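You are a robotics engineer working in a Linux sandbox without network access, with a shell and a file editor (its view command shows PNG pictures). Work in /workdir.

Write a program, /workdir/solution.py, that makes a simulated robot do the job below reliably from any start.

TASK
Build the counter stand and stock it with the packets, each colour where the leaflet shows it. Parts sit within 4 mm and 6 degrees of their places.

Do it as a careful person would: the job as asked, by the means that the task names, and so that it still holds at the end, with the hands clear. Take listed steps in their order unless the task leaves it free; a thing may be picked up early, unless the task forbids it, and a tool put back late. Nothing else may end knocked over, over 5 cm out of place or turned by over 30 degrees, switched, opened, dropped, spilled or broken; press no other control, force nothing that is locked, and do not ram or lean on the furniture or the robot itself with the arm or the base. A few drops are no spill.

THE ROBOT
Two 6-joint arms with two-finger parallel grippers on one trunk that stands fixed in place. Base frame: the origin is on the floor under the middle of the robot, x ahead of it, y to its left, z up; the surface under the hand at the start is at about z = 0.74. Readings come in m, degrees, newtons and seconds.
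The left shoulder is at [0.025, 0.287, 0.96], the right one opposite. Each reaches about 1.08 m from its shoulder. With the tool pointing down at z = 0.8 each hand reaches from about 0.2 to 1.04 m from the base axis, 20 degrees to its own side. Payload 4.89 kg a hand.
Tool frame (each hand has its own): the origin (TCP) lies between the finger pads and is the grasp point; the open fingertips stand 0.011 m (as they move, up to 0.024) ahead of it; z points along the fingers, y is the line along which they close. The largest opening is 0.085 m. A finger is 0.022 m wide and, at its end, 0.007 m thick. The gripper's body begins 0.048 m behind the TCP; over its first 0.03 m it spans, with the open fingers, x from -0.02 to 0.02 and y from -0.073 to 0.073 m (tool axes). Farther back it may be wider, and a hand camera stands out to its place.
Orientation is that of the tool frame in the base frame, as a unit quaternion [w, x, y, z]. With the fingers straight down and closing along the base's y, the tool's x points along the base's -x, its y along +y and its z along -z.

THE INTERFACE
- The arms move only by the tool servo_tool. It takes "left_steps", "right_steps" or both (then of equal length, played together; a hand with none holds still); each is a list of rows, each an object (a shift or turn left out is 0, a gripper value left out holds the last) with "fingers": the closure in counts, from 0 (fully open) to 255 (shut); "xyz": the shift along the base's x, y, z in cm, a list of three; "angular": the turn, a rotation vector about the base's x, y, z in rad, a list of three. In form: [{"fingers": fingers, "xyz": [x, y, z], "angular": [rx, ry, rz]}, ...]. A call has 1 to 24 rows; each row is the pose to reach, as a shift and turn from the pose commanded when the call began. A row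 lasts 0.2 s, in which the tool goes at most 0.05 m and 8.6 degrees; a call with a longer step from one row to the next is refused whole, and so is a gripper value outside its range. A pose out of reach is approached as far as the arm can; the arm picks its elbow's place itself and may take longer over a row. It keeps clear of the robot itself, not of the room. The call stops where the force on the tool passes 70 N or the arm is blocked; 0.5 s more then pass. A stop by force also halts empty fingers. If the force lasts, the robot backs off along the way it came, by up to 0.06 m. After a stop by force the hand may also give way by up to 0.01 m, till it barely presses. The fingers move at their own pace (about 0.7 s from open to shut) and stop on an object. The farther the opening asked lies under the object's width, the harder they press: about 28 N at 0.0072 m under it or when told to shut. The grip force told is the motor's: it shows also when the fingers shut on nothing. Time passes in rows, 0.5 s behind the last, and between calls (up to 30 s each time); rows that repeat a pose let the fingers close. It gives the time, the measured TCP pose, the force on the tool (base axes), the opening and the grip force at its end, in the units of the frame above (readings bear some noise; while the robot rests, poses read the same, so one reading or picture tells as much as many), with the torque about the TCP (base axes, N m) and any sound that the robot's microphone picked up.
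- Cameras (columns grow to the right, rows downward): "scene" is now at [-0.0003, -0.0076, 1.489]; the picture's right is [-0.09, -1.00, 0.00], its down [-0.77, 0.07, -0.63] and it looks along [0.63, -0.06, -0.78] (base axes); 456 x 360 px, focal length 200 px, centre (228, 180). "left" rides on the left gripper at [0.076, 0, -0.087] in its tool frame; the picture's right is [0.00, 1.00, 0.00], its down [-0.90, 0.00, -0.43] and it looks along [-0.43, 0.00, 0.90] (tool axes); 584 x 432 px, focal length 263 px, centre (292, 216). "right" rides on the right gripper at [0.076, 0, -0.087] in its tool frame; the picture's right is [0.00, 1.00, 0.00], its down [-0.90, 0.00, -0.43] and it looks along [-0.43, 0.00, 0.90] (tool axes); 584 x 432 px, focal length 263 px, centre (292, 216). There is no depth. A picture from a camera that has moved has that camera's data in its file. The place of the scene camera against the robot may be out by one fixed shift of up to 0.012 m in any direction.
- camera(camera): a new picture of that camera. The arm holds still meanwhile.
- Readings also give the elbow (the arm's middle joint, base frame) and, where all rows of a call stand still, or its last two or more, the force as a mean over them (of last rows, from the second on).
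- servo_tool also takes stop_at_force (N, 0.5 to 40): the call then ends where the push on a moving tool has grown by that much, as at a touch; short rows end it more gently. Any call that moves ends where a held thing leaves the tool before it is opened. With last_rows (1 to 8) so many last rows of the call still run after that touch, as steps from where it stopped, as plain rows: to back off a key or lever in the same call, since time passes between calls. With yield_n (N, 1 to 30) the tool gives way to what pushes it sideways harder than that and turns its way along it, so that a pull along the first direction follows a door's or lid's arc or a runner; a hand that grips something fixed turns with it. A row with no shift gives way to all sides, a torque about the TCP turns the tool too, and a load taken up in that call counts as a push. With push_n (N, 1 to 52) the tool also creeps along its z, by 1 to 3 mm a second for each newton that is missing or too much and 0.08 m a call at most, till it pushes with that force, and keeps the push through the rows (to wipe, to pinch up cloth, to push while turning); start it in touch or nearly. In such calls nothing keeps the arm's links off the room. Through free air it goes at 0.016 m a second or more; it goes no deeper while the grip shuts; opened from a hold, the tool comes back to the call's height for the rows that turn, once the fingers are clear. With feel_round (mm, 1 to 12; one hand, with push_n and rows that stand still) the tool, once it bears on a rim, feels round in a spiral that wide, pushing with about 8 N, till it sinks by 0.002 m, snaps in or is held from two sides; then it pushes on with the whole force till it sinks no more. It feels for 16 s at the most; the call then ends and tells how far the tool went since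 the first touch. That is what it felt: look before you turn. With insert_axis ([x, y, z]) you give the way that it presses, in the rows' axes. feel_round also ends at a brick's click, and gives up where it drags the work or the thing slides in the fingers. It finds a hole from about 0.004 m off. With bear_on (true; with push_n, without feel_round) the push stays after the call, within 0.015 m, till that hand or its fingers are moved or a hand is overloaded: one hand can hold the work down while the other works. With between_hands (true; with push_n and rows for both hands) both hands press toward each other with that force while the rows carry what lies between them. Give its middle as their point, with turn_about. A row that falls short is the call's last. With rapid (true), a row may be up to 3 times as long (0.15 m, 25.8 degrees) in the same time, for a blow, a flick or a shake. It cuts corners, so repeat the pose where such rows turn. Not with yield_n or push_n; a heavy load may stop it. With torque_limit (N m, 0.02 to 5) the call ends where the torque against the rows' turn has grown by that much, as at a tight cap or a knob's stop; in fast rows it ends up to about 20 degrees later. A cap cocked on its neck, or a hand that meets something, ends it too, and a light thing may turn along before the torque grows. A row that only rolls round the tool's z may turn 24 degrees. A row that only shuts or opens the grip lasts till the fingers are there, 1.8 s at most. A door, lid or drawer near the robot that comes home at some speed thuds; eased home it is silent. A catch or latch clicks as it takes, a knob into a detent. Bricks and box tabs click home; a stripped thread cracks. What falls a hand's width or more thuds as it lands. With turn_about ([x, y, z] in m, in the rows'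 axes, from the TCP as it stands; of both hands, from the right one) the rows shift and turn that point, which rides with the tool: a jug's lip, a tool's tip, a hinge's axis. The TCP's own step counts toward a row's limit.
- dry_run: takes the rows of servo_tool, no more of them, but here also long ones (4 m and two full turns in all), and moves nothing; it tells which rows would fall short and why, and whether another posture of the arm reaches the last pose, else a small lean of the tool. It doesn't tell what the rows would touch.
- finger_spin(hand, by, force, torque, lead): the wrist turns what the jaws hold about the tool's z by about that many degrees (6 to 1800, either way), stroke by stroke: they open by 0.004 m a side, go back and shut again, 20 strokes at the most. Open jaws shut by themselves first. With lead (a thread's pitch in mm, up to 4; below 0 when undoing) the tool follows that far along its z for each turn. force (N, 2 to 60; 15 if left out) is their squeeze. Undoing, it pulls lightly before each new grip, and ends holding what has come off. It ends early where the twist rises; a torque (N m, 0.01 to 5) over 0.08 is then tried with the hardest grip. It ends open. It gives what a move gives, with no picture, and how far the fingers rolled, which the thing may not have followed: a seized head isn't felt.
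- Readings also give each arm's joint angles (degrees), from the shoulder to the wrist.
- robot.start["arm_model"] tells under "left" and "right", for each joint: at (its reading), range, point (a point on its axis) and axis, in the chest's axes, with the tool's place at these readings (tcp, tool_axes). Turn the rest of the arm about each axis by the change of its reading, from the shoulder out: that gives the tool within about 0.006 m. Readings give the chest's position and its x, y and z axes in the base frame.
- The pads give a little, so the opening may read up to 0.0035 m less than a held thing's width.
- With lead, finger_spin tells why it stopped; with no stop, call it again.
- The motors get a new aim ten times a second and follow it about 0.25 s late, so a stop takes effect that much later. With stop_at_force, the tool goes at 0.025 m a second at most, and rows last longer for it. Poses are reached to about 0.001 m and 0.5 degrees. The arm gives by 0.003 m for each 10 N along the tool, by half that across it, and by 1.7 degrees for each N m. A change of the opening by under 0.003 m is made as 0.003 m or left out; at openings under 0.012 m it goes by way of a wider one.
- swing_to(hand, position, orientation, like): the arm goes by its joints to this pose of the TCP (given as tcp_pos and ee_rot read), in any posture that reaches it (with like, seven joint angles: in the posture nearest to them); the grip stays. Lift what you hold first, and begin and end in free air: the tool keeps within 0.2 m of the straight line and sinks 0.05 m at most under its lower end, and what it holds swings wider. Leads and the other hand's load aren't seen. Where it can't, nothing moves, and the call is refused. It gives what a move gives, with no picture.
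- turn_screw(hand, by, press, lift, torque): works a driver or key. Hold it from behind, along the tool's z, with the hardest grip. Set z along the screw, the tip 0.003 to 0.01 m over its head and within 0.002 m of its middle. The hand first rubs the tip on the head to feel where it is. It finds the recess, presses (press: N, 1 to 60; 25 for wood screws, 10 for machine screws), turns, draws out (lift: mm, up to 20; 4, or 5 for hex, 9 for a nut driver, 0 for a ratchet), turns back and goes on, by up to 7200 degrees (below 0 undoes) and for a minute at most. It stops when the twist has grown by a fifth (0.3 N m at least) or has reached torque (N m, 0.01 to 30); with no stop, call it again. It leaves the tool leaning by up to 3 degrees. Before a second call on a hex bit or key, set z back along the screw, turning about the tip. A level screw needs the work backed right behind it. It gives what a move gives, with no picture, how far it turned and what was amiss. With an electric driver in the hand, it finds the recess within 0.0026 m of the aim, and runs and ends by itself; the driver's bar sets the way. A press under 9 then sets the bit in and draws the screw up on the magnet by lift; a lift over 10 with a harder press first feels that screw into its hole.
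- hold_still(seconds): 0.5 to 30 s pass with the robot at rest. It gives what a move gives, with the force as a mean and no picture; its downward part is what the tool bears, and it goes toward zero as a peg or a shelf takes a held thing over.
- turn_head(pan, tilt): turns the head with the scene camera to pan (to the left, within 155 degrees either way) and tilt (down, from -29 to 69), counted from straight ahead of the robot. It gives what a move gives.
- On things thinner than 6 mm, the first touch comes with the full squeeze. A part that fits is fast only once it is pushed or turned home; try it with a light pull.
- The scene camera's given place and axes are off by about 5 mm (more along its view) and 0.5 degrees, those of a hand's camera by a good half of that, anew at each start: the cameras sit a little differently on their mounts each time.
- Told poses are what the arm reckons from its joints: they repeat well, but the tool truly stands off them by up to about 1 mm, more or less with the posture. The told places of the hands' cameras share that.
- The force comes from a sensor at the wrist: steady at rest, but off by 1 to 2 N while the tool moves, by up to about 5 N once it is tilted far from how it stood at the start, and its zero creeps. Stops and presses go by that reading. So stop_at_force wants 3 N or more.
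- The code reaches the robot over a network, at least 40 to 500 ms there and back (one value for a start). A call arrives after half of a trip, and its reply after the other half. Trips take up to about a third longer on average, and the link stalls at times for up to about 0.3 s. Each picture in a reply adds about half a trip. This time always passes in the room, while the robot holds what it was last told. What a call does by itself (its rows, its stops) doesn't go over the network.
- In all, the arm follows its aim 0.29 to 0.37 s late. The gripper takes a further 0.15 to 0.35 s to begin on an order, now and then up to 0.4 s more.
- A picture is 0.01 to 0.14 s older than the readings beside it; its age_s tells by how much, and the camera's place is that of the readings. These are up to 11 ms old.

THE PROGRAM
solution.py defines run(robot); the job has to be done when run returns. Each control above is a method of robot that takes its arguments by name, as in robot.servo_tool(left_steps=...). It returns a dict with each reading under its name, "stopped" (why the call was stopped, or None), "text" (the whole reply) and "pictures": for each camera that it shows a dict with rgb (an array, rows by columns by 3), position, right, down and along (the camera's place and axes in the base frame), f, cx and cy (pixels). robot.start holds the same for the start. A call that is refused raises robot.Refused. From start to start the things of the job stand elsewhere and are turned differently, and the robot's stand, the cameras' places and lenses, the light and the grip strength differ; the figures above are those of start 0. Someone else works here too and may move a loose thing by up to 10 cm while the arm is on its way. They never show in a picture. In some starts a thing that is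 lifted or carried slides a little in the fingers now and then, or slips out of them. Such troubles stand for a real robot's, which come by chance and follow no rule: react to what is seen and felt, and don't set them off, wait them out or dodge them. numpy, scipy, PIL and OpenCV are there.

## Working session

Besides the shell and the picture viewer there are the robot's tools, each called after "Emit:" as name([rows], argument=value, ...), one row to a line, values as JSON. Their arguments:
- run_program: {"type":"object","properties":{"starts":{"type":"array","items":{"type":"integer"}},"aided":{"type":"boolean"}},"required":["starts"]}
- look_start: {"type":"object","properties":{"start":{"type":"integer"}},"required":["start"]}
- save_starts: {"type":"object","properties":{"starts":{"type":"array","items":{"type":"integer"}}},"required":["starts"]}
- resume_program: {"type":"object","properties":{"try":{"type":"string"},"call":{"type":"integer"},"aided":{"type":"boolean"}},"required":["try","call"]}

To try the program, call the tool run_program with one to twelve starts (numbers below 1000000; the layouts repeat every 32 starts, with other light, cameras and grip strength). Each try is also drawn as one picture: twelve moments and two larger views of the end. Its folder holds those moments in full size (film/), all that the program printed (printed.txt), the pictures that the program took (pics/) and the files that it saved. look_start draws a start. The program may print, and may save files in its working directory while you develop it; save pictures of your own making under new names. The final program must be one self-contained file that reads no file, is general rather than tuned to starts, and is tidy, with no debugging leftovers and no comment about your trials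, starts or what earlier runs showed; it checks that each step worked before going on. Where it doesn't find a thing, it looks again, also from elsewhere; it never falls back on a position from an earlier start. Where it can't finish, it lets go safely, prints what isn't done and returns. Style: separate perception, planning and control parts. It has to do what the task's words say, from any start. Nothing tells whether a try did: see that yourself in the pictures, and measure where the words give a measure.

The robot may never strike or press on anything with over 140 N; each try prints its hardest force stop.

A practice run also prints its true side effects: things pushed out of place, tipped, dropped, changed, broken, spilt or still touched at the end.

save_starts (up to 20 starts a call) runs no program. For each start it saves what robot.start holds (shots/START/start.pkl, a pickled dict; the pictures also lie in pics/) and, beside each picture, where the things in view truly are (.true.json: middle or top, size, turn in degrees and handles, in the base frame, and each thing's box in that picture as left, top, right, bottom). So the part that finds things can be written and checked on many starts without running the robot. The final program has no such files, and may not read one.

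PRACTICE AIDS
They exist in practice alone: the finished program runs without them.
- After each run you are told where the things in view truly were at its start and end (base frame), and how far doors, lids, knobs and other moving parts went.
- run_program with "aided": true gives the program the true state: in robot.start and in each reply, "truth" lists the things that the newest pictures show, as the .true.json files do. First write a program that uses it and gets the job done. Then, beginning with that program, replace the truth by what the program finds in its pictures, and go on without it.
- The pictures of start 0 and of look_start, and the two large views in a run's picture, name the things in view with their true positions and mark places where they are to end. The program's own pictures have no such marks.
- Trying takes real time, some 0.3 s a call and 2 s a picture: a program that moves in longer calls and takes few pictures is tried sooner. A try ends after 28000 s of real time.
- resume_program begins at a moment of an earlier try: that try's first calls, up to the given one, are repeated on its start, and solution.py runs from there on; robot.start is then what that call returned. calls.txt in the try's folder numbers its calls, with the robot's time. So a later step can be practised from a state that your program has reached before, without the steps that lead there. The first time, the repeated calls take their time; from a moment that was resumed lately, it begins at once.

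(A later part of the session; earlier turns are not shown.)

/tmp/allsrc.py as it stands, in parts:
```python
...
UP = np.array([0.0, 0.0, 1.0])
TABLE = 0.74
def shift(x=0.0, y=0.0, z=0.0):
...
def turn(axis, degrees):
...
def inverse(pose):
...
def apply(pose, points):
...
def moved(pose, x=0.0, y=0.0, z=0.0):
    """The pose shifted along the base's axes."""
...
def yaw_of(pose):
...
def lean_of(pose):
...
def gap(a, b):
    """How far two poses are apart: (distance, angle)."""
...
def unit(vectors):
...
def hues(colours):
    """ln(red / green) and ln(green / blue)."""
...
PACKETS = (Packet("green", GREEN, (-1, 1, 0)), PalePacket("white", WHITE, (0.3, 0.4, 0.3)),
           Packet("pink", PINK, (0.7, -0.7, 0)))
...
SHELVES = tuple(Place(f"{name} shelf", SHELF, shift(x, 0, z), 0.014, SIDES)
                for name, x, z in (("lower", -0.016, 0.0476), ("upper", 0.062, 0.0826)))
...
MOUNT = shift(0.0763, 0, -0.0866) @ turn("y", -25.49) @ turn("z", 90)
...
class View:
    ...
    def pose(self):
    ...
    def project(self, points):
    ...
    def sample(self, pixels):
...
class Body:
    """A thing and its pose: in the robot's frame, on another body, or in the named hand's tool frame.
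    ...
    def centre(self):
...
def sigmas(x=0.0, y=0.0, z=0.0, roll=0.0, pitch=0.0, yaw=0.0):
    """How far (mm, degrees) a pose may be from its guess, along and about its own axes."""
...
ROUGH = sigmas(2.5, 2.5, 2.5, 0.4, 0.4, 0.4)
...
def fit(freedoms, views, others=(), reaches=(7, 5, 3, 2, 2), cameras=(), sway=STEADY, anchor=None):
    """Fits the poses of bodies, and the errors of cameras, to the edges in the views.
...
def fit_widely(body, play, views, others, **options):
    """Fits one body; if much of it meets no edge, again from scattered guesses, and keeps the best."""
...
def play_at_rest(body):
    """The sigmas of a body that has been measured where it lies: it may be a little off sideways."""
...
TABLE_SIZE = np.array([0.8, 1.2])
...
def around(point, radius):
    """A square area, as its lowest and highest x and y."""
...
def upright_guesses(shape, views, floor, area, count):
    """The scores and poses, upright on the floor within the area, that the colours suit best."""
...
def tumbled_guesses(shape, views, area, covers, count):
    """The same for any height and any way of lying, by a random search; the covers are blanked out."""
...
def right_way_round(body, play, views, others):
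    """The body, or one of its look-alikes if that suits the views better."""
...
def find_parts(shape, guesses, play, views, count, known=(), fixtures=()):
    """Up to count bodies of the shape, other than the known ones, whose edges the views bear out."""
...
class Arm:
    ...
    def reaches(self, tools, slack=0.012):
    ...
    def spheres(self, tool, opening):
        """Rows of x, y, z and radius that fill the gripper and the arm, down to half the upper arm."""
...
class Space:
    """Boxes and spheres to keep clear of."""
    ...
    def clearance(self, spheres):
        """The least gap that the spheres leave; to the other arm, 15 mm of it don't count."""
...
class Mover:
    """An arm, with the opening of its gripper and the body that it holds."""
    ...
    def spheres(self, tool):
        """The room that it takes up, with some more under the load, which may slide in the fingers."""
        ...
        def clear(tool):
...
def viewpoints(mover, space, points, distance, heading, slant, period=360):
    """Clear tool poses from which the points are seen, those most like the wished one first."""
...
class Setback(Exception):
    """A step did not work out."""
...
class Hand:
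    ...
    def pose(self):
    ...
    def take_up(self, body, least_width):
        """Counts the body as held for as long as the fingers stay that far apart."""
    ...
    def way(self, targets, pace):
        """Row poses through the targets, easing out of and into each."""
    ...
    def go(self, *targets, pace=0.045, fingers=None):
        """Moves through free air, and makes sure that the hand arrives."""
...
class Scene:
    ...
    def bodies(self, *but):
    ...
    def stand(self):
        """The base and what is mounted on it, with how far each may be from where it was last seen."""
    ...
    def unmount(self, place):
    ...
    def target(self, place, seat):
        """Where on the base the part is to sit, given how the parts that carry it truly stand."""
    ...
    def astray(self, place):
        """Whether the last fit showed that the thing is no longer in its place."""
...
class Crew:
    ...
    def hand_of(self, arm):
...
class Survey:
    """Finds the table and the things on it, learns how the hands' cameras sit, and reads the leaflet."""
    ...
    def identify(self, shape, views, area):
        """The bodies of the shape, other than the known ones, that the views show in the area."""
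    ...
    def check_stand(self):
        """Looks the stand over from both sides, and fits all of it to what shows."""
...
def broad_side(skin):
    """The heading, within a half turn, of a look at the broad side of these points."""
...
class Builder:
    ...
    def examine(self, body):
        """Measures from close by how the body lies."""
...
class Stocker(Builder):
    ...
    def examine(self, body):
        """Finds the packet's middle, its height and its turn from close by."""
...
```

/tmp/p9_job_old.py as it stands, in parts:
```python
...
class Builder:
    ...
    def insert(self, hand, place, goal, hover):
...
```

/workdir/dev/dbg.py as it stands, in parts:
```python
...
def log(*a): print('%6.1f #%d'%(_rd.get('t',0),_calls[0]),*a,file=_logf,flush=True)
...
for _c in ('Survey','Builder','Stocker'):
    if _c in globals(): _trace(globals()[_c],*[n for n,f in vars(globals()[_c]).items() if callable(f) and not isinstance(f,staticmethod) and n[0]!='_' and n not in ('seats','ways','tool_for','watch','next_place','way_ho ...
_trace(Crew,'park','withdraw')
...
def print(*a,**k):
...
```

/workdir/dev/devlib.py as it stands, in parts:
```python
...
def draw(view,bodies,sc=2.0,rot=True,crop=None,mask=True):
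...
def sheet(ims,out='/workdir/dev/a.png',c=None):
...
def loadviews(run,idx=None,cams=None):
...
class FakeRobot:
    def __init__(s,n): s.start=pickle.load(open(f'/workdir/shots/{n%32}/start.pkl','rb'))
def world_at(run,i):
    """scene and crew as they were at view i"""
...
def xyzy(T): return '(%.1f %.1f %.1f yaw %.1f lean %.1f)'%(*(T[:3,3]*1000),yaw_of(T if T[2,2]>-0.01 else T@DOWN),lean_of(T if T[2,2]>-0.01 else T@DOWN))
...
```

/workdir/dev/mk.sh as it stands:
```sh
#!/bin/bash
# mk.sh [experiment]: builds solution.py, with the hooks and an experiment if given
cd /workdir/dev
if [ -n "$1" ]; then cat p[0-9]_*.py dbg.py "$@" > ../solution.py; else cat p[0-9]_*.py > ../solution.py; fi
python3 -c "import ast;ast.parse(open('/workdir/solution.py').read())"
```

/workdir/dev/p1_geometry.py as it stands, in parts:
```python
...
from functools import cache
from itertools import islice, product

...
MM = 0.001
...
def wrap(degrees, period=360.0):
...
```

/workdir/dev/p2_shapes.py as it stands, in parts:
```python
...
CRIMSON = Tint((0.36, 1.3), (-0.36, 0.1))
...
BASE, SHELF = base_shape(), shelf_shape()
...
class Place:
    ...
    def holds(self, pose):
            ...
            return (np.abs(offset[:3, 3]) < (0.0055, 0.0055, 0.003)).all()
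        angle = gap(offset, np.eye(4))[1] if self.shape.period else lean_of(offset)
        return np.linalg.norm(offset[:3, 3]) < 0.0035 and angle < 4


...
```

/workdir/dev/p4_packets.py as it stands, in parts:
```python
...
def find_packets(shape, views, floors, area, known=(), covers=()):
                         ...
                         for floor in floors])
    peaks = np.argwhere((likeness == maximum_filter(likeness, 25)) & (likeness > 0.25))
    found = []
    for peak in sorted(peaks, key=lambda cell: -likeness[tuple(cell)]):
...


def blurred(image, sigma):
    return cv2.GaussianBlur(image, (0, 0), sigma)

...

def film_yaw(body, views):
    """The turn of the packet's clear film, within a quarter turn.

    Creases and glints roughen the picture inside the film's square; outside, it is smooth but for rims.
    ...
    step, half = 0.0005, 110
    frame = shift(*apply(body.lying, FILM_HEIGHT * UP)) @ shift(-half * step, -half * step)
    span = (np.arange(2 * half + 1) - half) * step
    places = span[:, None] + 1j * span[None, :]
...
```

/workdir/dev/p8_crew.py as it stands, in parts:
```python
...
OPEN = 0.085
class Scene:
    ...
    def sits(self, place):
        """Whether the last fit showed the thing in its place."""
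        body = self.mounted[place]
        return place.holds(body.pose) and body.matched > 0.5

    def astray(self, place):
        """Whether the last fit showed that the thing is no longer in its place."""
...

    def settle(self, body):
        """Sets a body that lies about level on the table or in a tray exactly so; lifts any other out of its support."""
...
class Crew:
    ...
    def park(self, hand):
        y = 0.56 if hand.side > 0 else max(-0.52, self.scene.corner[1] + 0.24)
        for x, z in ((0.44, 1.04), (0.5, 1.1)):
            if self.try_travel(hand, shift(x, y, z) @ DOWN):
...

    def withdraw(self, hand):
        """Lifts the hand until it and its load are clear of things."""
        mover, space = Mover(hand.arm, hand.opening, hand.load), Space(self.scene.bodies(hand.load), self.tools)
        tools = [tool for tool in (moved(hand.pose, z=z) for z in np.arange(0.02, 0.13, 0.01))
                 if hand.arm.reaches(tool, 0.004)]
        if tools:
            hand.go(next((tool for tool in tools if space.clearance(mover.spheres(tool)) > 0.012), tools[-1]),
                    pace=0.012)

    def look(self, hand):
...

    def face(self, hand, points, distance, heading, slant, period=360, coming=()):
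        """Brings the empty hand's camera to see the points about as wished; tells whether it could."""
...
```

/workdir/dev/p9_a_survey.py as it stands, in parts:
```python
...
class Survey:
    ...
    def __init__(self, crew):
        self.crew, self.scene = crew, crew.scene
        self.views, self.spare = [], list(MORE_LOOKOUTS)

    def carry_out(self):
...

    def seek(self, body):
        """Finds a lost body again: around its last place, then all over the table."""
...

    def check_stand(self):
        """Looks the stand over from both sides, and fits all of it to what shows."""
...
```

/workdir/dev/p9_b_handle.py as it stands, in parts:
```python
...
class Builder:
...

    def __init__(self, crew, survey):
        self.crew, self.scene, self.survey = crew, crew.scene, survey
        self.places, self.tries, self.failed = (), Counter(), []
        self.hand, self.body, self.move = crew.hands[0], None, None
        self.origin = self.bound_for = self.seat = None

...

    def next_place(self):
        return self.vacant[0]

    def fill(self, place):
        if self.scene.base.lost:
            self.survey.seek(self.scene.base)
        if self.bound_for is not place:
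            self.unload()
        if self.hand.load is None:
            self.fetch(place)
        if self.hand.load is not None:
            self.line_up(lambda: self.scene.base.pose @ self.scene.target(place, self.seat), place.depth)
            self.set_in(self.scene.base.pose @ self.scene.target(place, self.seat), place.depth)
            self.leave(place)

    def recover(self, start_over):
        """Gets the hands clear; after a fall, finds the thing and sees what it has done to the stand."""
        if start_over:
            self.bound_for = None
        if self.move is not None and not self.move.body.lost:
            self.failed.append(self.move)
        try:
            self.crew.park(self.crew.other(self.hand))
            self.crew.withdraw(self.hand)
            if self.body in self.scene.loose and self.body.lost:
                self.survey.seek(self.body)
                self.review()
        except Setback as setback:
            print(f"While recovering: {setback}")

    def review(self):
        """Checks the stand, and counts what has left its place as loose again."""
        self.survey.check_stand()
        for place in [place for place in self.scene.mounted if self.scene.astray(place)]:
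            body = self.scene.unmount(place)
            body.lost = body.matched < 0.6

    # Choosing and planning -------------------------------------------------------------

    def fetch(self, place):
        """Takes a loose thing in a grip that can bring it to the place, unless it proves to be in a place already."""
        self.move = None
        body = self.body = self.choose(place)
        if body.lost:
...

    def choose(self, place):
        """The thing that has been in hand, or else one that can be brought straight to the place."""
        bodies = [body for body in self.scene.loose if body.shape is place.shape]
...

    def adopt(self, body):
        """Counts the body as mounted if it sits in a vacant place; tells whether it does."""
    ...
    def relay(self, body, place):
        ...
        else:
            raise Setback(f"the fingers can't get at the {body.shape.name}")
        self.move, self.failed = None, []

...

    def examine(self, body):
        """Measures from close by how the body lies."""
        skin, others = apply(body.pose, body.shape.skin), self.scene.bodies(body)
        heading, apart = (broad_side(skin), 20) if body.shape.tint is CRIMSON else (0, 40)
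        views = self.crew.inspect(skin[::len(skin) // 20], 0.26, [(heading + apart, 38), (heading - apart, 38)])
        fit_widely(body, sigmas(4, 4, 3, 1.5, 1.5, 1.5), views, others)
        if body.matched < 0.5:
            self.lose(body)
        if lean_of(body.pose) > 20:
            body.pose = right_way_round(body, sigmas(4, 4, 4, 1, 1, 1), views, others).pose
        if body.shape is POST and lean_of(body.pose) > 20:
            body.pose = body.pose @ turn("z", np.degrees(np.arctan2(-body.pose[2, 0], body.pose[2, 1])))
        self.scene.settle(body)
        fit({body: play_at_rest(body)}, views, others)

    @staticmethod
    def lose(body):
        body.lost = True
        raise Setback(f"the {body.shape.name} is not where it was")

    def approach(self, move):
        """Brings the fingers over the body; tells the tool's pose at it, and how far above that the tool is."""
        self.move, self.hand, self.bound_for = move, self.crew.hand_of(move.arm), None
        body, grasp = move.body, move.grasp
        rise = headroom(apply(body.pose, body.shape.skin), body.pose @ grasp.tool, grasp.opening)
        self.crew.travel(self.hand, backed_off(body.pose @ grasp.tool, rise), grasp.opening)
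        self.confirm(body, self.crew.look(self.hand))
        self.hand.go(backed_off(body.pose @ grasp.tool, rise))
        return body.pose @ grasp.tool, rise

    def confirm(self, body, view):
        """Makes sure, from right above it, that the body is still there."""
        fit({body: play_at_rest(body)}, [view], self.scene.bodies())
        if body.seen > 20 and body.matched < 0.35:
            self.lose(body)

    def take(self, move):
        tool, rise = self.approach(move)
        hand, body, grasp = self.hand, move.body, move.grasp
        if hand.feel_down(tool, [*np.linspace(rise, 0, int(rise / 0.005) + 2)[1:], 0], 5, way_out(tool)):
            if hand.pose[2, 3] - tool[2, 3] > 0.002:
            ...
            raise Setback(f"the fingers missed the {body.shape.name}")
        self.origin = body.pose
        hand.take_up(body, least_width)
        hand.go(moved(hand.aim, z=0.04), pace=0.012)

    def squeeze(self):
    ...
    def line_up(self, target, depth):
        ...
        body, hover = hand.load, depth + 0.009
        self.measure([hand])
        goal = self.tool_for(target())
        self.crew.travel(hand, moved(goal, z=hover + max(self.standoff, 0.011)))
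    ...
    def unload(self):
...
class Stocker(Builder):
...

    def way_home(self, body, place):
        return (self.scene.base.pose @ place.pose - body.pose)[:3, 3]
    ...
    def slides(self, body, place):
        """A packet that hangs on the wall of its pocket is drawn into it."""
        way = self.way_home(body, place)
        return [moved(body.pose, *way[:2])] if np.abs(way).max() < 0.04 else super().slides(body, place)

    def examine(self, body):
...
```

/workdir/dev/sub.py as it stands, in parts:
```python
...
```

```bash
cd /workdir/dev; grep -n "find .* packet" ../runs/021_start{75,82,85}/log.txt | grep -E "\[[0-9]+, [0-9]+, [0-9]+, [0-9]+\]" | cut -c1-100 | awk -F: '{c[$1]++; if(c[$1]<6)print}'; cat > /tmp/a.py <<'EOF'
exec(open('/workdir/dev/devlib.py').read())
def test(run,idx,shape):
    scene,crew,v=world_at(run,idx[-1]); V,_=loadviews(run,idx); views=[V[i] for i in idx]
    sv=Survey(crew); spot=np.mean([apply(v.pose,[0,0,.34]) for v in views],0)
    t=time.time(); F=sv.identify(shape,views,np.clip(around(spot,.27),*scene.area))
    print(run,shape.name,len(F),'%.1fs'%(time.time()-t))
    for b in F[:8]:
        p=b.pose; fit({b:sigmas(3,3,4,15,15)},views,scene.bodies(),reaches=(4,3,2,2),sway=ROUGH/3)
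        print('  ',xyzy(p),'->',xyzy(b.pose),b.seen,'%.2f'%b.matched)
test('021:96',[178,179,180,181],PACKETS[1])
test('021:82',[124,125,126,127],PACKETS[2])
test('021:85',[145,146,147,148],PACKETS[0])
for run,idx,sh,p in (('021:82',[132,133],2,(.576,-.317,.744)),('021:96',[216,217],1,(.618,-.194,.826)),('021:75',[233,234],1,(.6234,-.2847,.8326))):
    V,_=loadviews(run,idx); views=list(V.values()); b=Body(PACKETS[sh],shift(*p))
    fit_widely(b,sigmas(3,3,3,15,15),views,(),reaches=(5,4,3,2)); print(run,xyzy(b.pose),b.centre,b.matched)
EOF
python3 /tmp/a.py
```

```text
../runs/021_start75/log.txt:724: 640.6 #337    find green packet [113, 114, 115, 116] ['(725.4 -588.
../runs/021_start75/log.txt:1086: 927.8 #503    find white packet [172, 173, 174, 175] ['(689.9 -237
../runs/021_start75/log.txt:1140: 982.4 #530    find white packet [183, 184, 185, 186] ['(633.4 -306
../runs/021_start75/log.txt:1277:1098.6 #593    find white packet [205, 206, 207, 208] ['(632.5 -308
../runs/021_start75/log.txt:1324:1152.2 #618    find white packet [215, 216, 217, 218] ['(697.5 -199
../runs/021_start82/log.txt:766: 687.6 #371    find pink packet [124, 125, 126, 127] ['(577.1 -315.6
../runs/021_start82/log.txt:819: 739.5 #397    find pink packet [135, 136, 137, 138] ['(576.9 -315.0
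../runs/021_start82/log.txt:873: 791.2 #424    find pink packet [146, 147, 148, 149] ['(576.7 -315.3
../runs/021_start82/log.txt:1080: 952.4 #520    find pink packet [181, 182, 183, 184] ['(577.4 -315.
../runs/021_start82/log.txt:1188:1047.0 #568    find pink packet [198, 199, 200, 201] ['(566.8 -328.
../runs/021_start85/log.txt:902: 857.5 #425    find green packet [151, 152, 153, 154] ['(748.8 -459.
../runs/021_start85/log.txt:955: 915.7 #451    find green packet [162, 163, 164, 165] ['(729.5 -320.
../runs/021_start85/log.txt:1001: 968.7 #475    find green packet [172, 173, 174, 175] ['(726.5 -269
../runs/021_start85/log.txt:1054:1024.0 #501    find green packet [183, 184, 185, 186] ['(725.5 -267
../runs/021_start85/log.txt:1107:1081.6 #527    find green packet [194, 195, 196, 197] ['(726.3 -266
021:96 white packet 18 4.1s
   (636.3 -226.0 814.0 yaw 0.0 lean 0.0) -> (637.0 -226.9 813.6 yaw 0.0 lean 3.5) 416 0.55
   (650.3 -322.0 748.0 yaw 0.0 lean 0.0) -> (650.2 -326.0 746.6 yaw 0.0 lean 2.0) 312 0.87
   (694.3 -208.0 814.0 yaw 0.0 lean 0.0) -> (692.5 -208.7 816.4 yaw -0.0 lean 23.2) 63 0.65
   (780.3 -236.0 748.0 yaw 0.0 lean 0.0) -> (780.9 -235.1 750.0 yaw 0.0 lean 7.5) 82 0.21
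   (766.3 -298.0 742.0 yaw 0.0 lean 0.0) -> (768.1 -300.3 743.8 yaw -0.0 lean 13.6) 207 0.29
   (862.3 -168.0 742.0 yaw 0.0 lean 0.0) -> (860.1 -169.5 741.2 yaw -0.0 lean 9.2) 174 0.34
   (794.3 62.0 754.0 yaw 0.0 lean 0.0) -> (791.4 62.5 755.4 yaw 0.0 lean 28.8) 201 0.55
   (870.3 2.0 856.0 yaw 0.0 lean 0.0) -> (870.7 2.9 855.9 yaw 0.0 lean 1.7) 87 0.09
021:82 pink packet 1 4.3s
   (576.4 -315.2 748.0 yaw 0.0 lean 0.0) -> (576.7 -324.9 749.0 yaw -0.0 lean 38.0) 208 1.00
021:85 green packet 1 4.4s
   (672.3 -333.9 808.0 yaw 0.0 lean 0.0) -> (669.9 -332.5 808.0 yaw 0.0 lean 0.6) 158 0.17
021:82 (577.0 -325.0 749.9 yaw -4.5 lean 38.3) [ 0.58 -0.32  0.76] 1.0
021:96 (627.3 -187.8 823.4 yaw -2.3 lean 38.4) [ 0.63 -0.19  0.83] 0.5922330097087378
021:75 (626.6 -284.5 833.1 yaw -0.0 lean 15.1) [ 0.62 -0.28  0.84] 0.5048076923076923
```

```bash
cd /workdir/dev; cat > /tmp/a.py <<'EOF'
exec(open('/workdir/dev/devlib.py').read())
ims=[]
def crop(run,idx,p):
    V,_=loadviews(run,idx)
    for i in idx:
        v=V[i]; ims.append(draw(v,[],4,crop=(p,45),mask=False))
        c=v.sample(v.project(np.array([[np.array(p)+d for d in ([0,0,.002],[.011,0,.008],[-.011,0,.008],[0,.011,.008],[0,-.011,.008])]])))[0]
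        print(i,np.round(np.array(hues(c)).T,2).tolist(),c.max(1).round())
crop('021:85',[151,152,153,154],(.744,-.323,.753))
crop('021:75',[172,173,174,175],(0.648, -0.586, 0.753))
sheet(ims,c=4)
EOF
python3 /tmp/a.py
```

```text
151 [[-0.6399999856948853, 0.5], [-0.6399999856948853, 0.5], [-0.46000000834465027, 0.4000000059604645], [-0.6399999856948853, 0.5], [-0.5799999833106995, 0.46000000834465027]] [157. 157. 151. 154. 156.]
152 [[-0.7699999809265137, 0.5799999833106995], [-0.7400000095367432, 0.550000011920929], [-0.4699999988079071, 0.4300000071525574], [-0.6000000238418579, 0.5], [-0.7099999785423279, 0.5600000023841858]] [146. 154. 128. 138. 157.]
153 [[-0.7300000190734863, 0.5799999833106995], [-0.699999988079071, 0.5299999713897705], [-0.5099999904632568, 0.4699999988079071], [-0.41999998688697815, 0.38999998569488525], [-0.7099999785423279, 0.5400000214576721]] [118. 143. 114. 141. 141.]
154 [[-0.7400000095367432, 0.5799999833106995], [-0.6399999856948853, 0.550000011920929], [-0.6800000071525574, 0.5400000214576721], [-0.6499999761581421, 0.5299999713897705], [-0.6800000071525574, 0.5600000023841858]] [100.  93.  99.  94.  97.]
172 [[0.029999999329447746, 0.029999999329447746], [0.029999999329447746, 0.029999999329447746], [0.029999999329447746, 0.009999999776482582], [0.03999999910593033, 0.019999999552965164], [0.029999999329447746, 0.009999999776482582]] [262. 262. 263. 265. 260.]
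173 [[0.019999999552965164, 0.05000000074505806], [0.019999999552965164, 0.03999999910593033], [0.019999999552965164, 0.05000000074505806], [0.019999999552965164, 0.05000000074505806], [0.019999999552965164, 0.03999999910593033]] [256. 258. 236. 249. 254.]
174 [[0.019999999552965164, 0.05000000074505806], [0.029999999329447746, 0.029999999329447746], [0.019999999552965164, 0.05000000074505806], [0.019999999552965164, 0.03999999910593033], [0.029999999329447746, 0.009999999776482582]] [258. 258. 251. 251. 249.]
175 [[0.029999999329447746, 0.07999999821186066], [0.029999999329447746, 0.07999999821186066], [0.029999999329447746, 0.07999999821186066], [0.029999999329447746, 0.07000000029802322], [0.029999999329447746, 0.07999999821186066]] [212. 212. 212. 212. 205.]
```

View /workdir/dev/a.png

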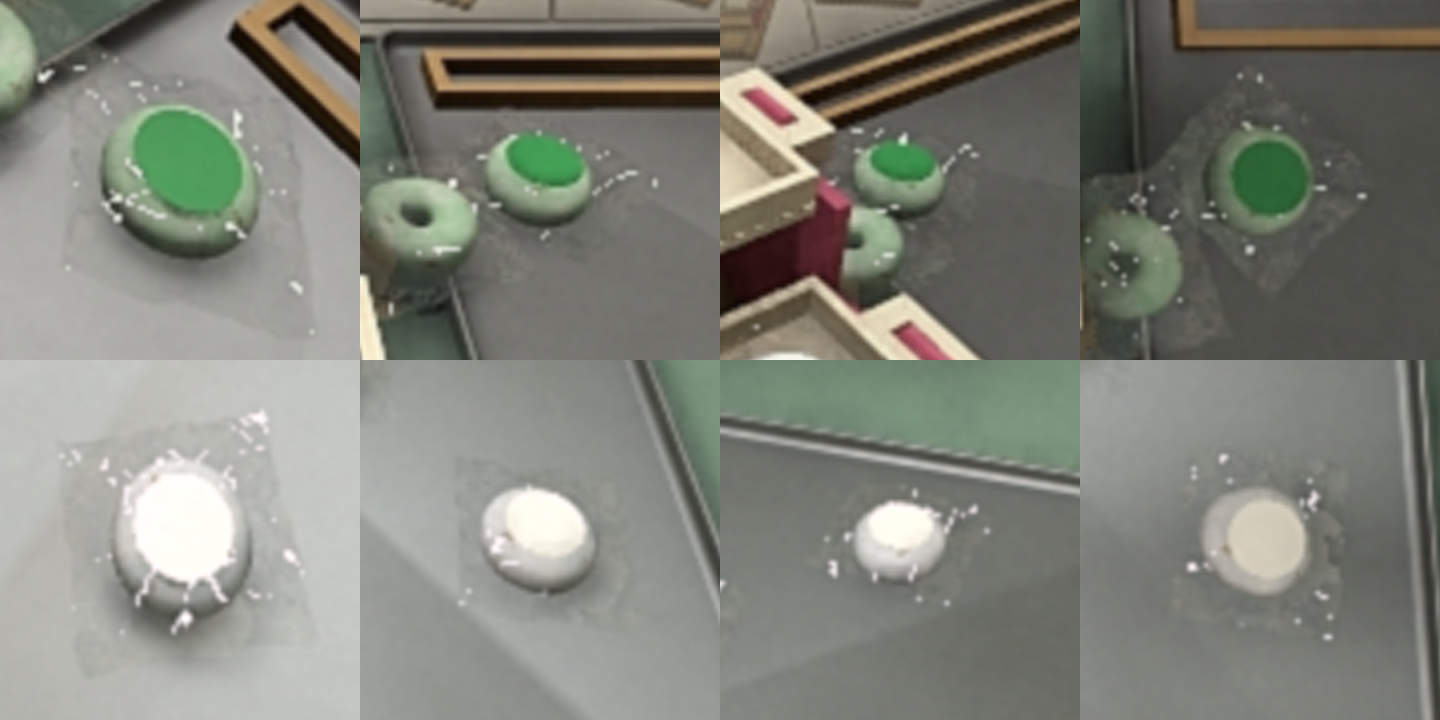

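```bash
cd /workdir/dev; cat > /tmp/e.py <<'EOF'
import sys; sys.path.insert(0,'/workdir/dev')
from sub import *
sub('p2_shapes.py','''        angle = gap(offset, np.eye(4))[1] if self.shape.period else lean_of(offset)
        return np.linalg.norm(offset[:3, 3]) < 0.0035 and angle < 4
''','''        straight = lean_of(offset) < 4 if self.shape is POST else gap(offset, np.eye(4))[1] < 3
        return straight and np.linalg.norm(offset[:3, 3]) < 0.0035
''')
sub('p4_packets.py','''    peaks = np.argwhere((likeness == maximum_filter(likeness, 25)) & (likeness > 0.25))
''','''    likeness *= np.pad(np.ones(cells - 20), 10)
    peaks = np.argwhere((likeness == maximum_filter(likeness, 25)) & (likeness > 0.25))
''','''    frame = shift(*apply(body.lying, FILM_HEIGHT * UP)) @ shift(-half * step, -half * step)
''','''    frame = body.lying @ shift(-half * step, -half * step, FILM_HEIGHT)
''','''def film_yaw(body, views):
    """The turn of the packet's clear film, within a quarter turn.
''','''def film_yaw(body, views):
    """How far the packet's clear film is turned against the body's pose, within a quarter turn.
''')
sub('p8_crew.py','''        body = self.mounted[place]
        return body.seen > 60 and (''','''        body = self.mounted[place]
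        if any(place in other.supports for other in self.mounted):
            return False
        return body.seen > 60 and (''',
'''    def settle(self, body):''','''    def on_stand(self, body):
        """Whether a loose body lies over the base."""
        skin = apply(inverse(self.base.pose) @ body.pose, body.shape.skin)
        return (np.abs(skin[:, :2]) < BASE.bounds[1, :2]).all(1).mean() > 0.2

    def settle(self, body):''',
'''        y = 0.56 if hand.side > 0 else max(-0.52, self.scene.corner[1] + 0.24)
''','''        """Takes the hand out to its own side; with a load, no farther than the table goes."""
        right, left = self.scene.corner[1] + np.array([0.24, TABLE_SIZE[1] - 0.2])
        y = max(-0.52, right) if hand.side < 0 else 0.56 if hand.load is None else left
''',
'''    def withdraw(self, hand):
        """Lifts the hand until it and its load are clear of things."""
        mover, space = Mover(hand.arm, hand.opening, hand.load), Space(self.scene.bodies(hand.load), self.tools)
        tools = [tool for tool in (moved(hand.pose, z=z) for z in np.arange(0.02, 0.13, 0.01))
                 if hand.arm.reaches(tool, 0.004)]
        if tools:
            hand.go(next((tool for tool in tools if space.clearance(mover.spheres(tool)) > 0.012), tools[-1]),
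                    pace=0.012)
''','''    def withdraw(self, hand):
        """Lifts the hand until it and its load are clear of things."""
        mover, space = Mover(hand.arm, hand.opening, hand.load), Space(self.scene.bodies(hand.load), self.tools)
        tools = [moved(hand.aim, z=z) for z in np.arange(0, 0.13, 0.01)]
        tools = tools[:1] + [tool for tool in tools[1:] if hand.arm.reaches(tool, 0.004)]
        goal = next((tool for tool in tools if space.clearance(mover.spheres(tool)) > 0.006), tools[-1])
        if goal is not tools[0]:
            hand.go(goal, pace=0.012)
''')
between('p8_crew.py','    def face(self',None,'''    def face(self, hand, points, distance, heading, slant, period=360, coming=(), earlier=()):
        """Brings the empty hand's camera to see the points about as wished, and not as the earlier views did.

        Tells whether it could.
        """
        def new(tool):
            rays = unit(np.array([(tool @ MOUNT)[:3, 3], *(view.pose[:3, 3] for view in earlier)]) - points.mean(0))
            return (rays[1:] @ rays[0] < np.cos(np.radians(18))).all()

        options = viewpoints(Mover(hand.arm, OPEN), self.space(hand, coming), points, distance, heading, slant, period)
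        return any(self.try_travel(hand, tool, OPEN) for tool in islice(filter(new, options), 5))

    def inspect(self, points, distance, wishes, hand=None):
        """Pictures of the points, one for each wished heading and slant, with the other hand aside."""
        hand, views = hand or self.nearest(points.mean(0)), []
        other = self.other(hand)
        if np.linalg.norm((other.pose[:3, 3] - points.mean(0))[:2]) < distance + 0.2:
            self.park(other)
        for heading, slant in wishes:
            if self.face(hand, points, distance, heading, slant, earlier=views):
                views.append(self.look(hand))
        return views
''')
between('p9_a_survey.py','    def seek(self','    def check_stand','''    def examine(self, body):
        """Measures from close by how the body lies; tells whether it is there, and else counts it as lost."""
        body.lost = False
        body.lost = not (self.examine_packet(body) if body.shape in PACKETS else self.examine_part(body))
        return not body.lost

    def examine_part(self, body):
        skin, others = apply(body.pose, body.shape.skin), self.scene.bodies(body)
        heading, apart = (broad_side(skin), 20) if body.shape.tint is CRIMSON else (0, 40)
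        fallen = lean_of(body.pose) > 10
        wishes = [(heading + apart, 38), (heading - apart, 38)] + [(heading, 0)] * fallen
        views = self.close_ups = self.crew.inspect(skin[::len(skin) // 20], 0.26, wishes)
        fit_widely(body, sigmas(4, 4, 3, 1.5, 1.5, 1.5), views, others)
        if body.matched < 0.5:
            return False
        if fallen:
            body.pose = right_way_round(body, sigmas(4, 4, 4, 1, 1, 1), views, others).pose
        if fallen and body.shape is POST:
            body.pose = body.pose @ turn("z", np.degrees(np.arctan2(-body.pose[2, 0], body.pose[2, 1])))
        self.scene.settle(body)
        fit({body: play_at_rest(body)}, views, others)
        return True

    def examine_packet(self, body):
        views = self.close_ups = self.crew.inspect(body.centre[None], 0.18, [(0, 35), (0, 0)])
        floors = body.centre[2] - FILM_HEIGHT + np.arange(-0.006, 0.007, 0.003)
        others = [other for other in self.scene.things(body) if other.shape in PACKETS]
        found = views and find_packets(body.shape, views, floors, around(body.centre, 0.02), others)
        if not found:
            return False
        body.pose = found[0].pose @ turn("z", yaw_of(body.pose))
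        fit_packet(body, views)
        body.pose = body.pose @ turn("z", film_yaw(body, views))
        self.scene.settle(body)
        return body.matched > 0.62

    def seek(self, body):
        """Finds a lost body again, around its last place or else all over the table; tells whether it did."""
        last, spot = body.pose, np.r_[np.clip(body.centre[:2], *self.scene.area), TABLE + 0.04]
        views = self.crew.inspect(spot[None], 0.34, [(70, 35), (0, 35), (-70, 35), (0, 0)])
        area = np.clip(around(spot, 0.27), *self.scene.area)
        for lookouts in ((), LOOKOUTS + MORE_LOOKOUTS):
            views += self.look_out(lookouts)
            for likely in self.identify(body.shape, views, self.scene.area if lookouts else area) if views else ():
                body.pose = likely.pose
                self.scene.settle(body)
                if self.examine(body):
                    return True
        body.pose = last
        return False

    def identify(self, shape, views, area):
        """The likeliest bodies of the shape, other than the known ones, that the views show in the area."""
        scene, known = self.scene, self.scene.things()
        if shape in PACKETS:
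            covers = [body for body in known if body.shape.tint is CRIMSON] + [scene.leaflet]
            found = find_packets(shape, views, TABLE + np.arange(0.002, 0.12, 0.006), area, known, covers)[:20]
            for body in found:
                fit({body: sigmas(3, 3, 4, 15, 15)}, views, scene.bodies(), sway=ROUGH / 3)
            return sorted((body for body in found if body.matched > 0.5), key=lambda body: -body.merit)[:3]
        if shape is BASE:
            guesses = upright_guesses(shape, views, TABLE, area, 6)
            return find_parts(shape, guesses, sigmas(5, 5, 1, 0.2, 0.2, 4), views, 1, (), scene.fixtures)
        holders = [body for body in scene.fixtures if body.shape in HOLDERS.values()]
        covers = [body for body in known if body.shape.tint is shape.tint] + holders * (shape is POST)
        guesses = tumbled_guesses(shape, views, area, covers + [scene.leaflet], 10)
        return find_parts(shape, guesses, sigmas(5, 5, 5, 4, 4, 4), views, 3, known + holders, scene.fixtures)

''')
sub('p9_a_survey.py','''        self.views, self.spare = [], list(MORE_LOOKOUTS)
''','''        self.views, self.close_ups, self.spare = [], [], list(MORE_LOOKOUTS)
''')
sub('p4_packets.py','''def blurred(''','''def fit_packet(body, views):
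    """Fits a packet as lying level, unless a tilt suits the views clearly better."""
    tilted = Body(body.shape, body.pose)
    for one, play in ((body, sigmas(2, 2, 2)), (tilted, sigmas(3, 3, 3, 15, 15))):
        fit_widely(one, play, views, (), reaches=(5, 4, 3, 2))
    if lean_of(tilted.pose) > 10 and tilted.matched > body.matched + 0.05:
        body.pose, body.matched = tilted.pose, tilted.matched


def blurred(''')
EOF
python3 /tmp/e.py; grep -n "film_yaw" *.py | grep -v bak
```

```text
dbg.py:84:_fy=film_yaw
dbg.py:85:def film_yaw(b,vs):
p4_packets.py:72:def film_yaw(body, views):
p9_a_survey.py:141:        body.pose = body.pose @ turn("z", film_yaw(body, views))
p9_b_handle.py:382:        body.pose = body.pose @ turn("z", yaw + wrap(film_yaw(body, views) - yaw, 90))
p9_b_handle.py:390:        body.pose = body.pose @ turn("z", wrap(film_yaw(body, self.close_ups + [view]) - yaw_of(body.pose), 90))
t9.py:24:    body.pose = body.pose @ turn("z", film_yaw(body, views))
```

```bash
cd /workdir/dev; cat > /tmp/e.py <<'EOF'
import sys; sys.path.insert(0,'/workdir/dev')
from sub import *
between('p9_b_handle.py','    def fill(self','    def adopt(self','''    def fill(self, place):
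        if self.scene.base.lost:
            self.locate(self.scene.base)
        if self.bound_for is not place:
            self.unload()
        if self.hand.load is None:
            self.clear_away(place)
            self.fetch(place)
        if self.hand.load is not None:
            self.line_up(lambda: self.scene.base.pose @ self.scene.target(place, self.seat), place.depth)
            self.set_in(self.scene.base.pose @ self.scene.target(place, self.seat), place.depth)
            self.leave(place)

    def recover(self, start_over):
        """Gets the hands clear. After a fall, or to start over, it also sees how the stand has fared."""
        if self.move is not None and not self.move.body.lost:
            self.failed.append(self.move)
        try:
            self.crew.park(self.crew.other(self.hand))
            self.crew.withdraw(self.hand)
            fallen = self.body in self.scene.loose and self.body.lost
            if start_over:
                self.unload()
            if fallen:
                self.survey.seek(self.body)
            if fallen or start_over:
                self.review()
        except Setback as setback:
            print(f"While recovering: {setback}")

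    def review(self):
        """Checks the stand, and counts what has left its place as loose again."""
        self.survey.check_stand()
        for place in list(self.scene.mounted)[::-1]:
            if self.scene.astray(place):
                body = self.scene.unmount(place)
                body.lost = body.matched < 0.6

    # Choosing and planning -------------------------------------------------------------

    def in_the_way(self, body, place):
        return not body.lost and self.scene.on_stand(body)

    def clear_away(self, place):
        """Takes what has fallen in the way, and belongs elsewhere, off the stand."""
        for body in list(self.scene.loose):
            home = next((other for other in self.vacant if other.shape is body.shape), None)
            for _ in range(3):
                if home is not None and body.shape is not place.shape and self.in_the_way(body, place):
                    self.locate(body)
                    if self.adopt(body):
                        break
                    self.relay(body, home)

    def fetch(self, place):
        """Takes a loose thing in a grip that can bring it to the place, unless another place comes first after all."""
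        self.move, body = None, self.choose(place)
        for _ in range(4):
            self.locate(body)
            if self.adopt(body) or place is not self.next_place():
                return
            move = self.plan(body, place)
            if move is not None:
                self.take(move)
                self.bound_for, self.seat = place, inverse(self.scene.base.pose) @ move.seat
                return
            self.relay(body, place)
        raise Setback(f"no grip brings the {body.shape.name} to its place")

    def choose(self, place):
        """A thing that is in the way, or that has been in hand, or else one that can go straight to the place."""
        bodies = [body for body in self.scene.loose if body.shape is place.shape]
        known = [body for body in bodies if not body.lost]
        first = [body for body in known if self.in_the_way(body, place)]
        first += [body for body in known if body is self.body and self.tries[place] < TRIES_IN_A_ROW]
        known.sort(key=lambda body: sum(move.body is body for move in self.failed))
        return next(chain(first, (body for body in known if self.plan(body, place) is not None), known, bodies))

    def locate(self, body):
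        """Measures how the body lies, and looks for it if it isn't there. A post may have rolled under a shelf."""
        while (body.lost or not self.survey.examine(body)) and not self.survey.seek(body):
            if body.shape is not POST or not self.uncover():
                raise Setback(f"the {body.shape.name} was not found")

    def uncover(self):
        """Takes the top shelf off again, if there is an empty one; tells whether there was."""
        shelves = [place for place in SHELVES if place in self.scene.mounted]
        if not shelves or any(place.shape in PACKETS for place in self.scene.mounted):
            return False
        self.relay(self.scene.unmount(shelves[-1]), shelves[-1])
        return True

''')
between('p9_b_handle.py','    def examine(self, body):\n        """Measures from close','    @staticmethod\n    def lose','')
between('p9_b_handle.py','    def examine(self, body):\n        """Finds the packet','    def confirm(self, body, view):\n        start','')
between('p9_b_handle.py','    def __init__(self, crew, survey):\n        super()','    def next_place(self):\n        """Puts','')
between('p9_b_handle.py','    def choose(self, place):\n        """A packet that lies over','    def way_home','''    def in_the_way(self, body, place):
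        """Whether the packet lies over the pocket."""
        return not body.lost and np.abs(self.way_home(body, place)).max() < 0.04

''')
sub('p9_b_handle.py','''        way = self.way_home(body, place)
        return [moved(body.pose, *way[:2])] if np.abs(way).max() < 0.04 else super().slides(body, place)
''','''        if self.in_the_way(body, place):
            return [moved(body.pose, *self.way_home(body, place)[:2])]
        return super().slides(body, place)
''','''wrap(film_yaw(body, self.close_ups + [view]) - yaw_of(body.pose), 90))''','''film_yaw(body, self.survey.close_ups + [view]))''',
'''        else:
            raise Setback(f"the fingers can't get at''','''        elif not (self.scene.on_stand(body) and self.uncover()):
            raise Setback(f"the fingers can't get at''',
'''        self.move, self.hand, self.bound_for = move, self.crew.hand_of(move.arm), None
        body, grasp = move.body, move.grasp
''','''        body, grasp = move.body, move.grasp
        self.move, self.body, self.hand, self.bound_for = move, body, self.crew.hand_of(move.arm), None
''',
'''        self.measure([hand])
        goal =''','''        body.pose = self.grip
        self.measure([hand])
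        self.crew.withdraw(hand)
        goal =''',
'''        self.origin = body.pose
        hand.take_up(body, least_width)
''','''        self.origin = body.pose
        hand.take_up(body, least_width)
        self.grip = body.pose
''','''self.origin = self.bound_for = self.seat = None''','''self.origin = self.grip = self.bound_for = self.seat = None''')
sub('p1_geometry.py','from itertools import islice, product','from itertools import chain, islice, product')
sub('dbg.py',"'confirm','choose')","'confirm','choose','in_the_way','clear_away','locate','examine_part','examine_packet')")
EOF
python3 /tmp/e.py; cat > /tmp/a.py <<'EOF'
exec(open('/workdir/dev/devlib.py').read())
import re,collections
R=collections.defaultdict(list)
for f in sorted(glob.glob('/workdir/runs/020_*/log.txt')+glob.glob('/workdir/runs/018_*/log.txt')+glob.glob('/workdir/runs/021_start9[68]/log.txt')):
    run=f.split('/')[3].replace('_start',':')
    for l in open(f):
        m=re.search(r'wide \[(\d+), (\d+)\] \S+ (\w+) packet  \((.*?) yaw.* seen (\d+) m ([\d.]+)',l)
        if m and float(m[6])>.6:
            V,_=loadviews(run,[int(m[1]),int(m[2])]); sh={p.name[:-7]:p for p in PACKETS}[m[3]]
            b=Body(sh,shift(*np.array(m[4].split(),float)*MM+[.001,-.001,.001])); t=Body(sh,b.pose)
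            fit_widely(b,sigmas(2,2,2),list(V.values()),(),reaches=(5,4,3,2)); fit_widely(t,sigmas(3,3,3,15,15),list(V.values()),(),reaches=(5,4,3,2))
            R[m[3]].append('%.0f/%+.2f'%(lean_of(t.pose),t.matched-b.matched))
for k,v in R.items(): print(k,*v)
EOF
python3 /tmp/a.py
```

```text
pink 1/+0.00 1/+0.00 5/+0.02 1/+0.00 1/+0.00 1/+0.00 0/+0.00 1/+0.00 0/+0.00 1/+0.00 2/+0.00 4/+0.00
white 1/+0.01 1/+0.01 2/+0.02 3/-0.01 4/+0.05 1/+0.01 3/+0.07 4/+0.05 1/+0.01 3/+0.02 4/+0.06 1/+0.01
green 1/+0.00 1/+0.00 2/+0.00 1/+0.00 1/+0.00 1/+0.00 0/+0.00 0/+0.00 1/+0.00 1/+0.00 0/+0.00 0/+0.00 0/+0.00 1/+0.00
```

```bash
cd /workdir/dev; cat > e_post.py <<'EOF'

import random as _random
_P=dict(done=False); _fill=Builder.fill
def _fill2(self,place):
    if place is SHELVES[0] and not _P['done']:
        _P['done']=True
        r=_random.Random(str(self.crew.robot.start['pictures']['scene']['rgb'].sum()))
        body=self.choose(POSTS[1]); self.locate(body); self.take(self.plan(body,POSTS[1]))
        for _ in range(30):
            s=r.choice((-1,1))
            pose=self.scene.base.pose@shift(r.uniform(.01,.085),s*.065,.03)@turn('z',r.uniform(-20,20))@turn('x',14*s)@turn('z',yaw_of(inverse(self.scene.base.pose)@self.move.seat))
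            if self.crew.try_travel(self.hand,self.tool_for(pose)): break
        log('DROP post'); self.hand.give_up(); self.hand.set_opening(.06); self.crew.robot.hold_still(seconds=1.5); self.crew.withdraw(self.hand); body.lost=True
        spot=np.r_[body.centre[:2],TABLE+.04]
        self.crew.inspect(spot[None], 0.34, [(70, 35), (0, 35), (-70, 35), (0, 0)])
    return _fill(self,place)
Builder.fill=_fill2
def _enough(self): raise Setback('enough')
Survey.read_leaflet=_enough
EOF
./mk.sh e_post.py; python3 -m pyflakes ../solution.py 2>/dev/null | head; python3 -c "import ast;ast.parse(open('/workdir/solution.py').read())"
```

```text
(no output)
```

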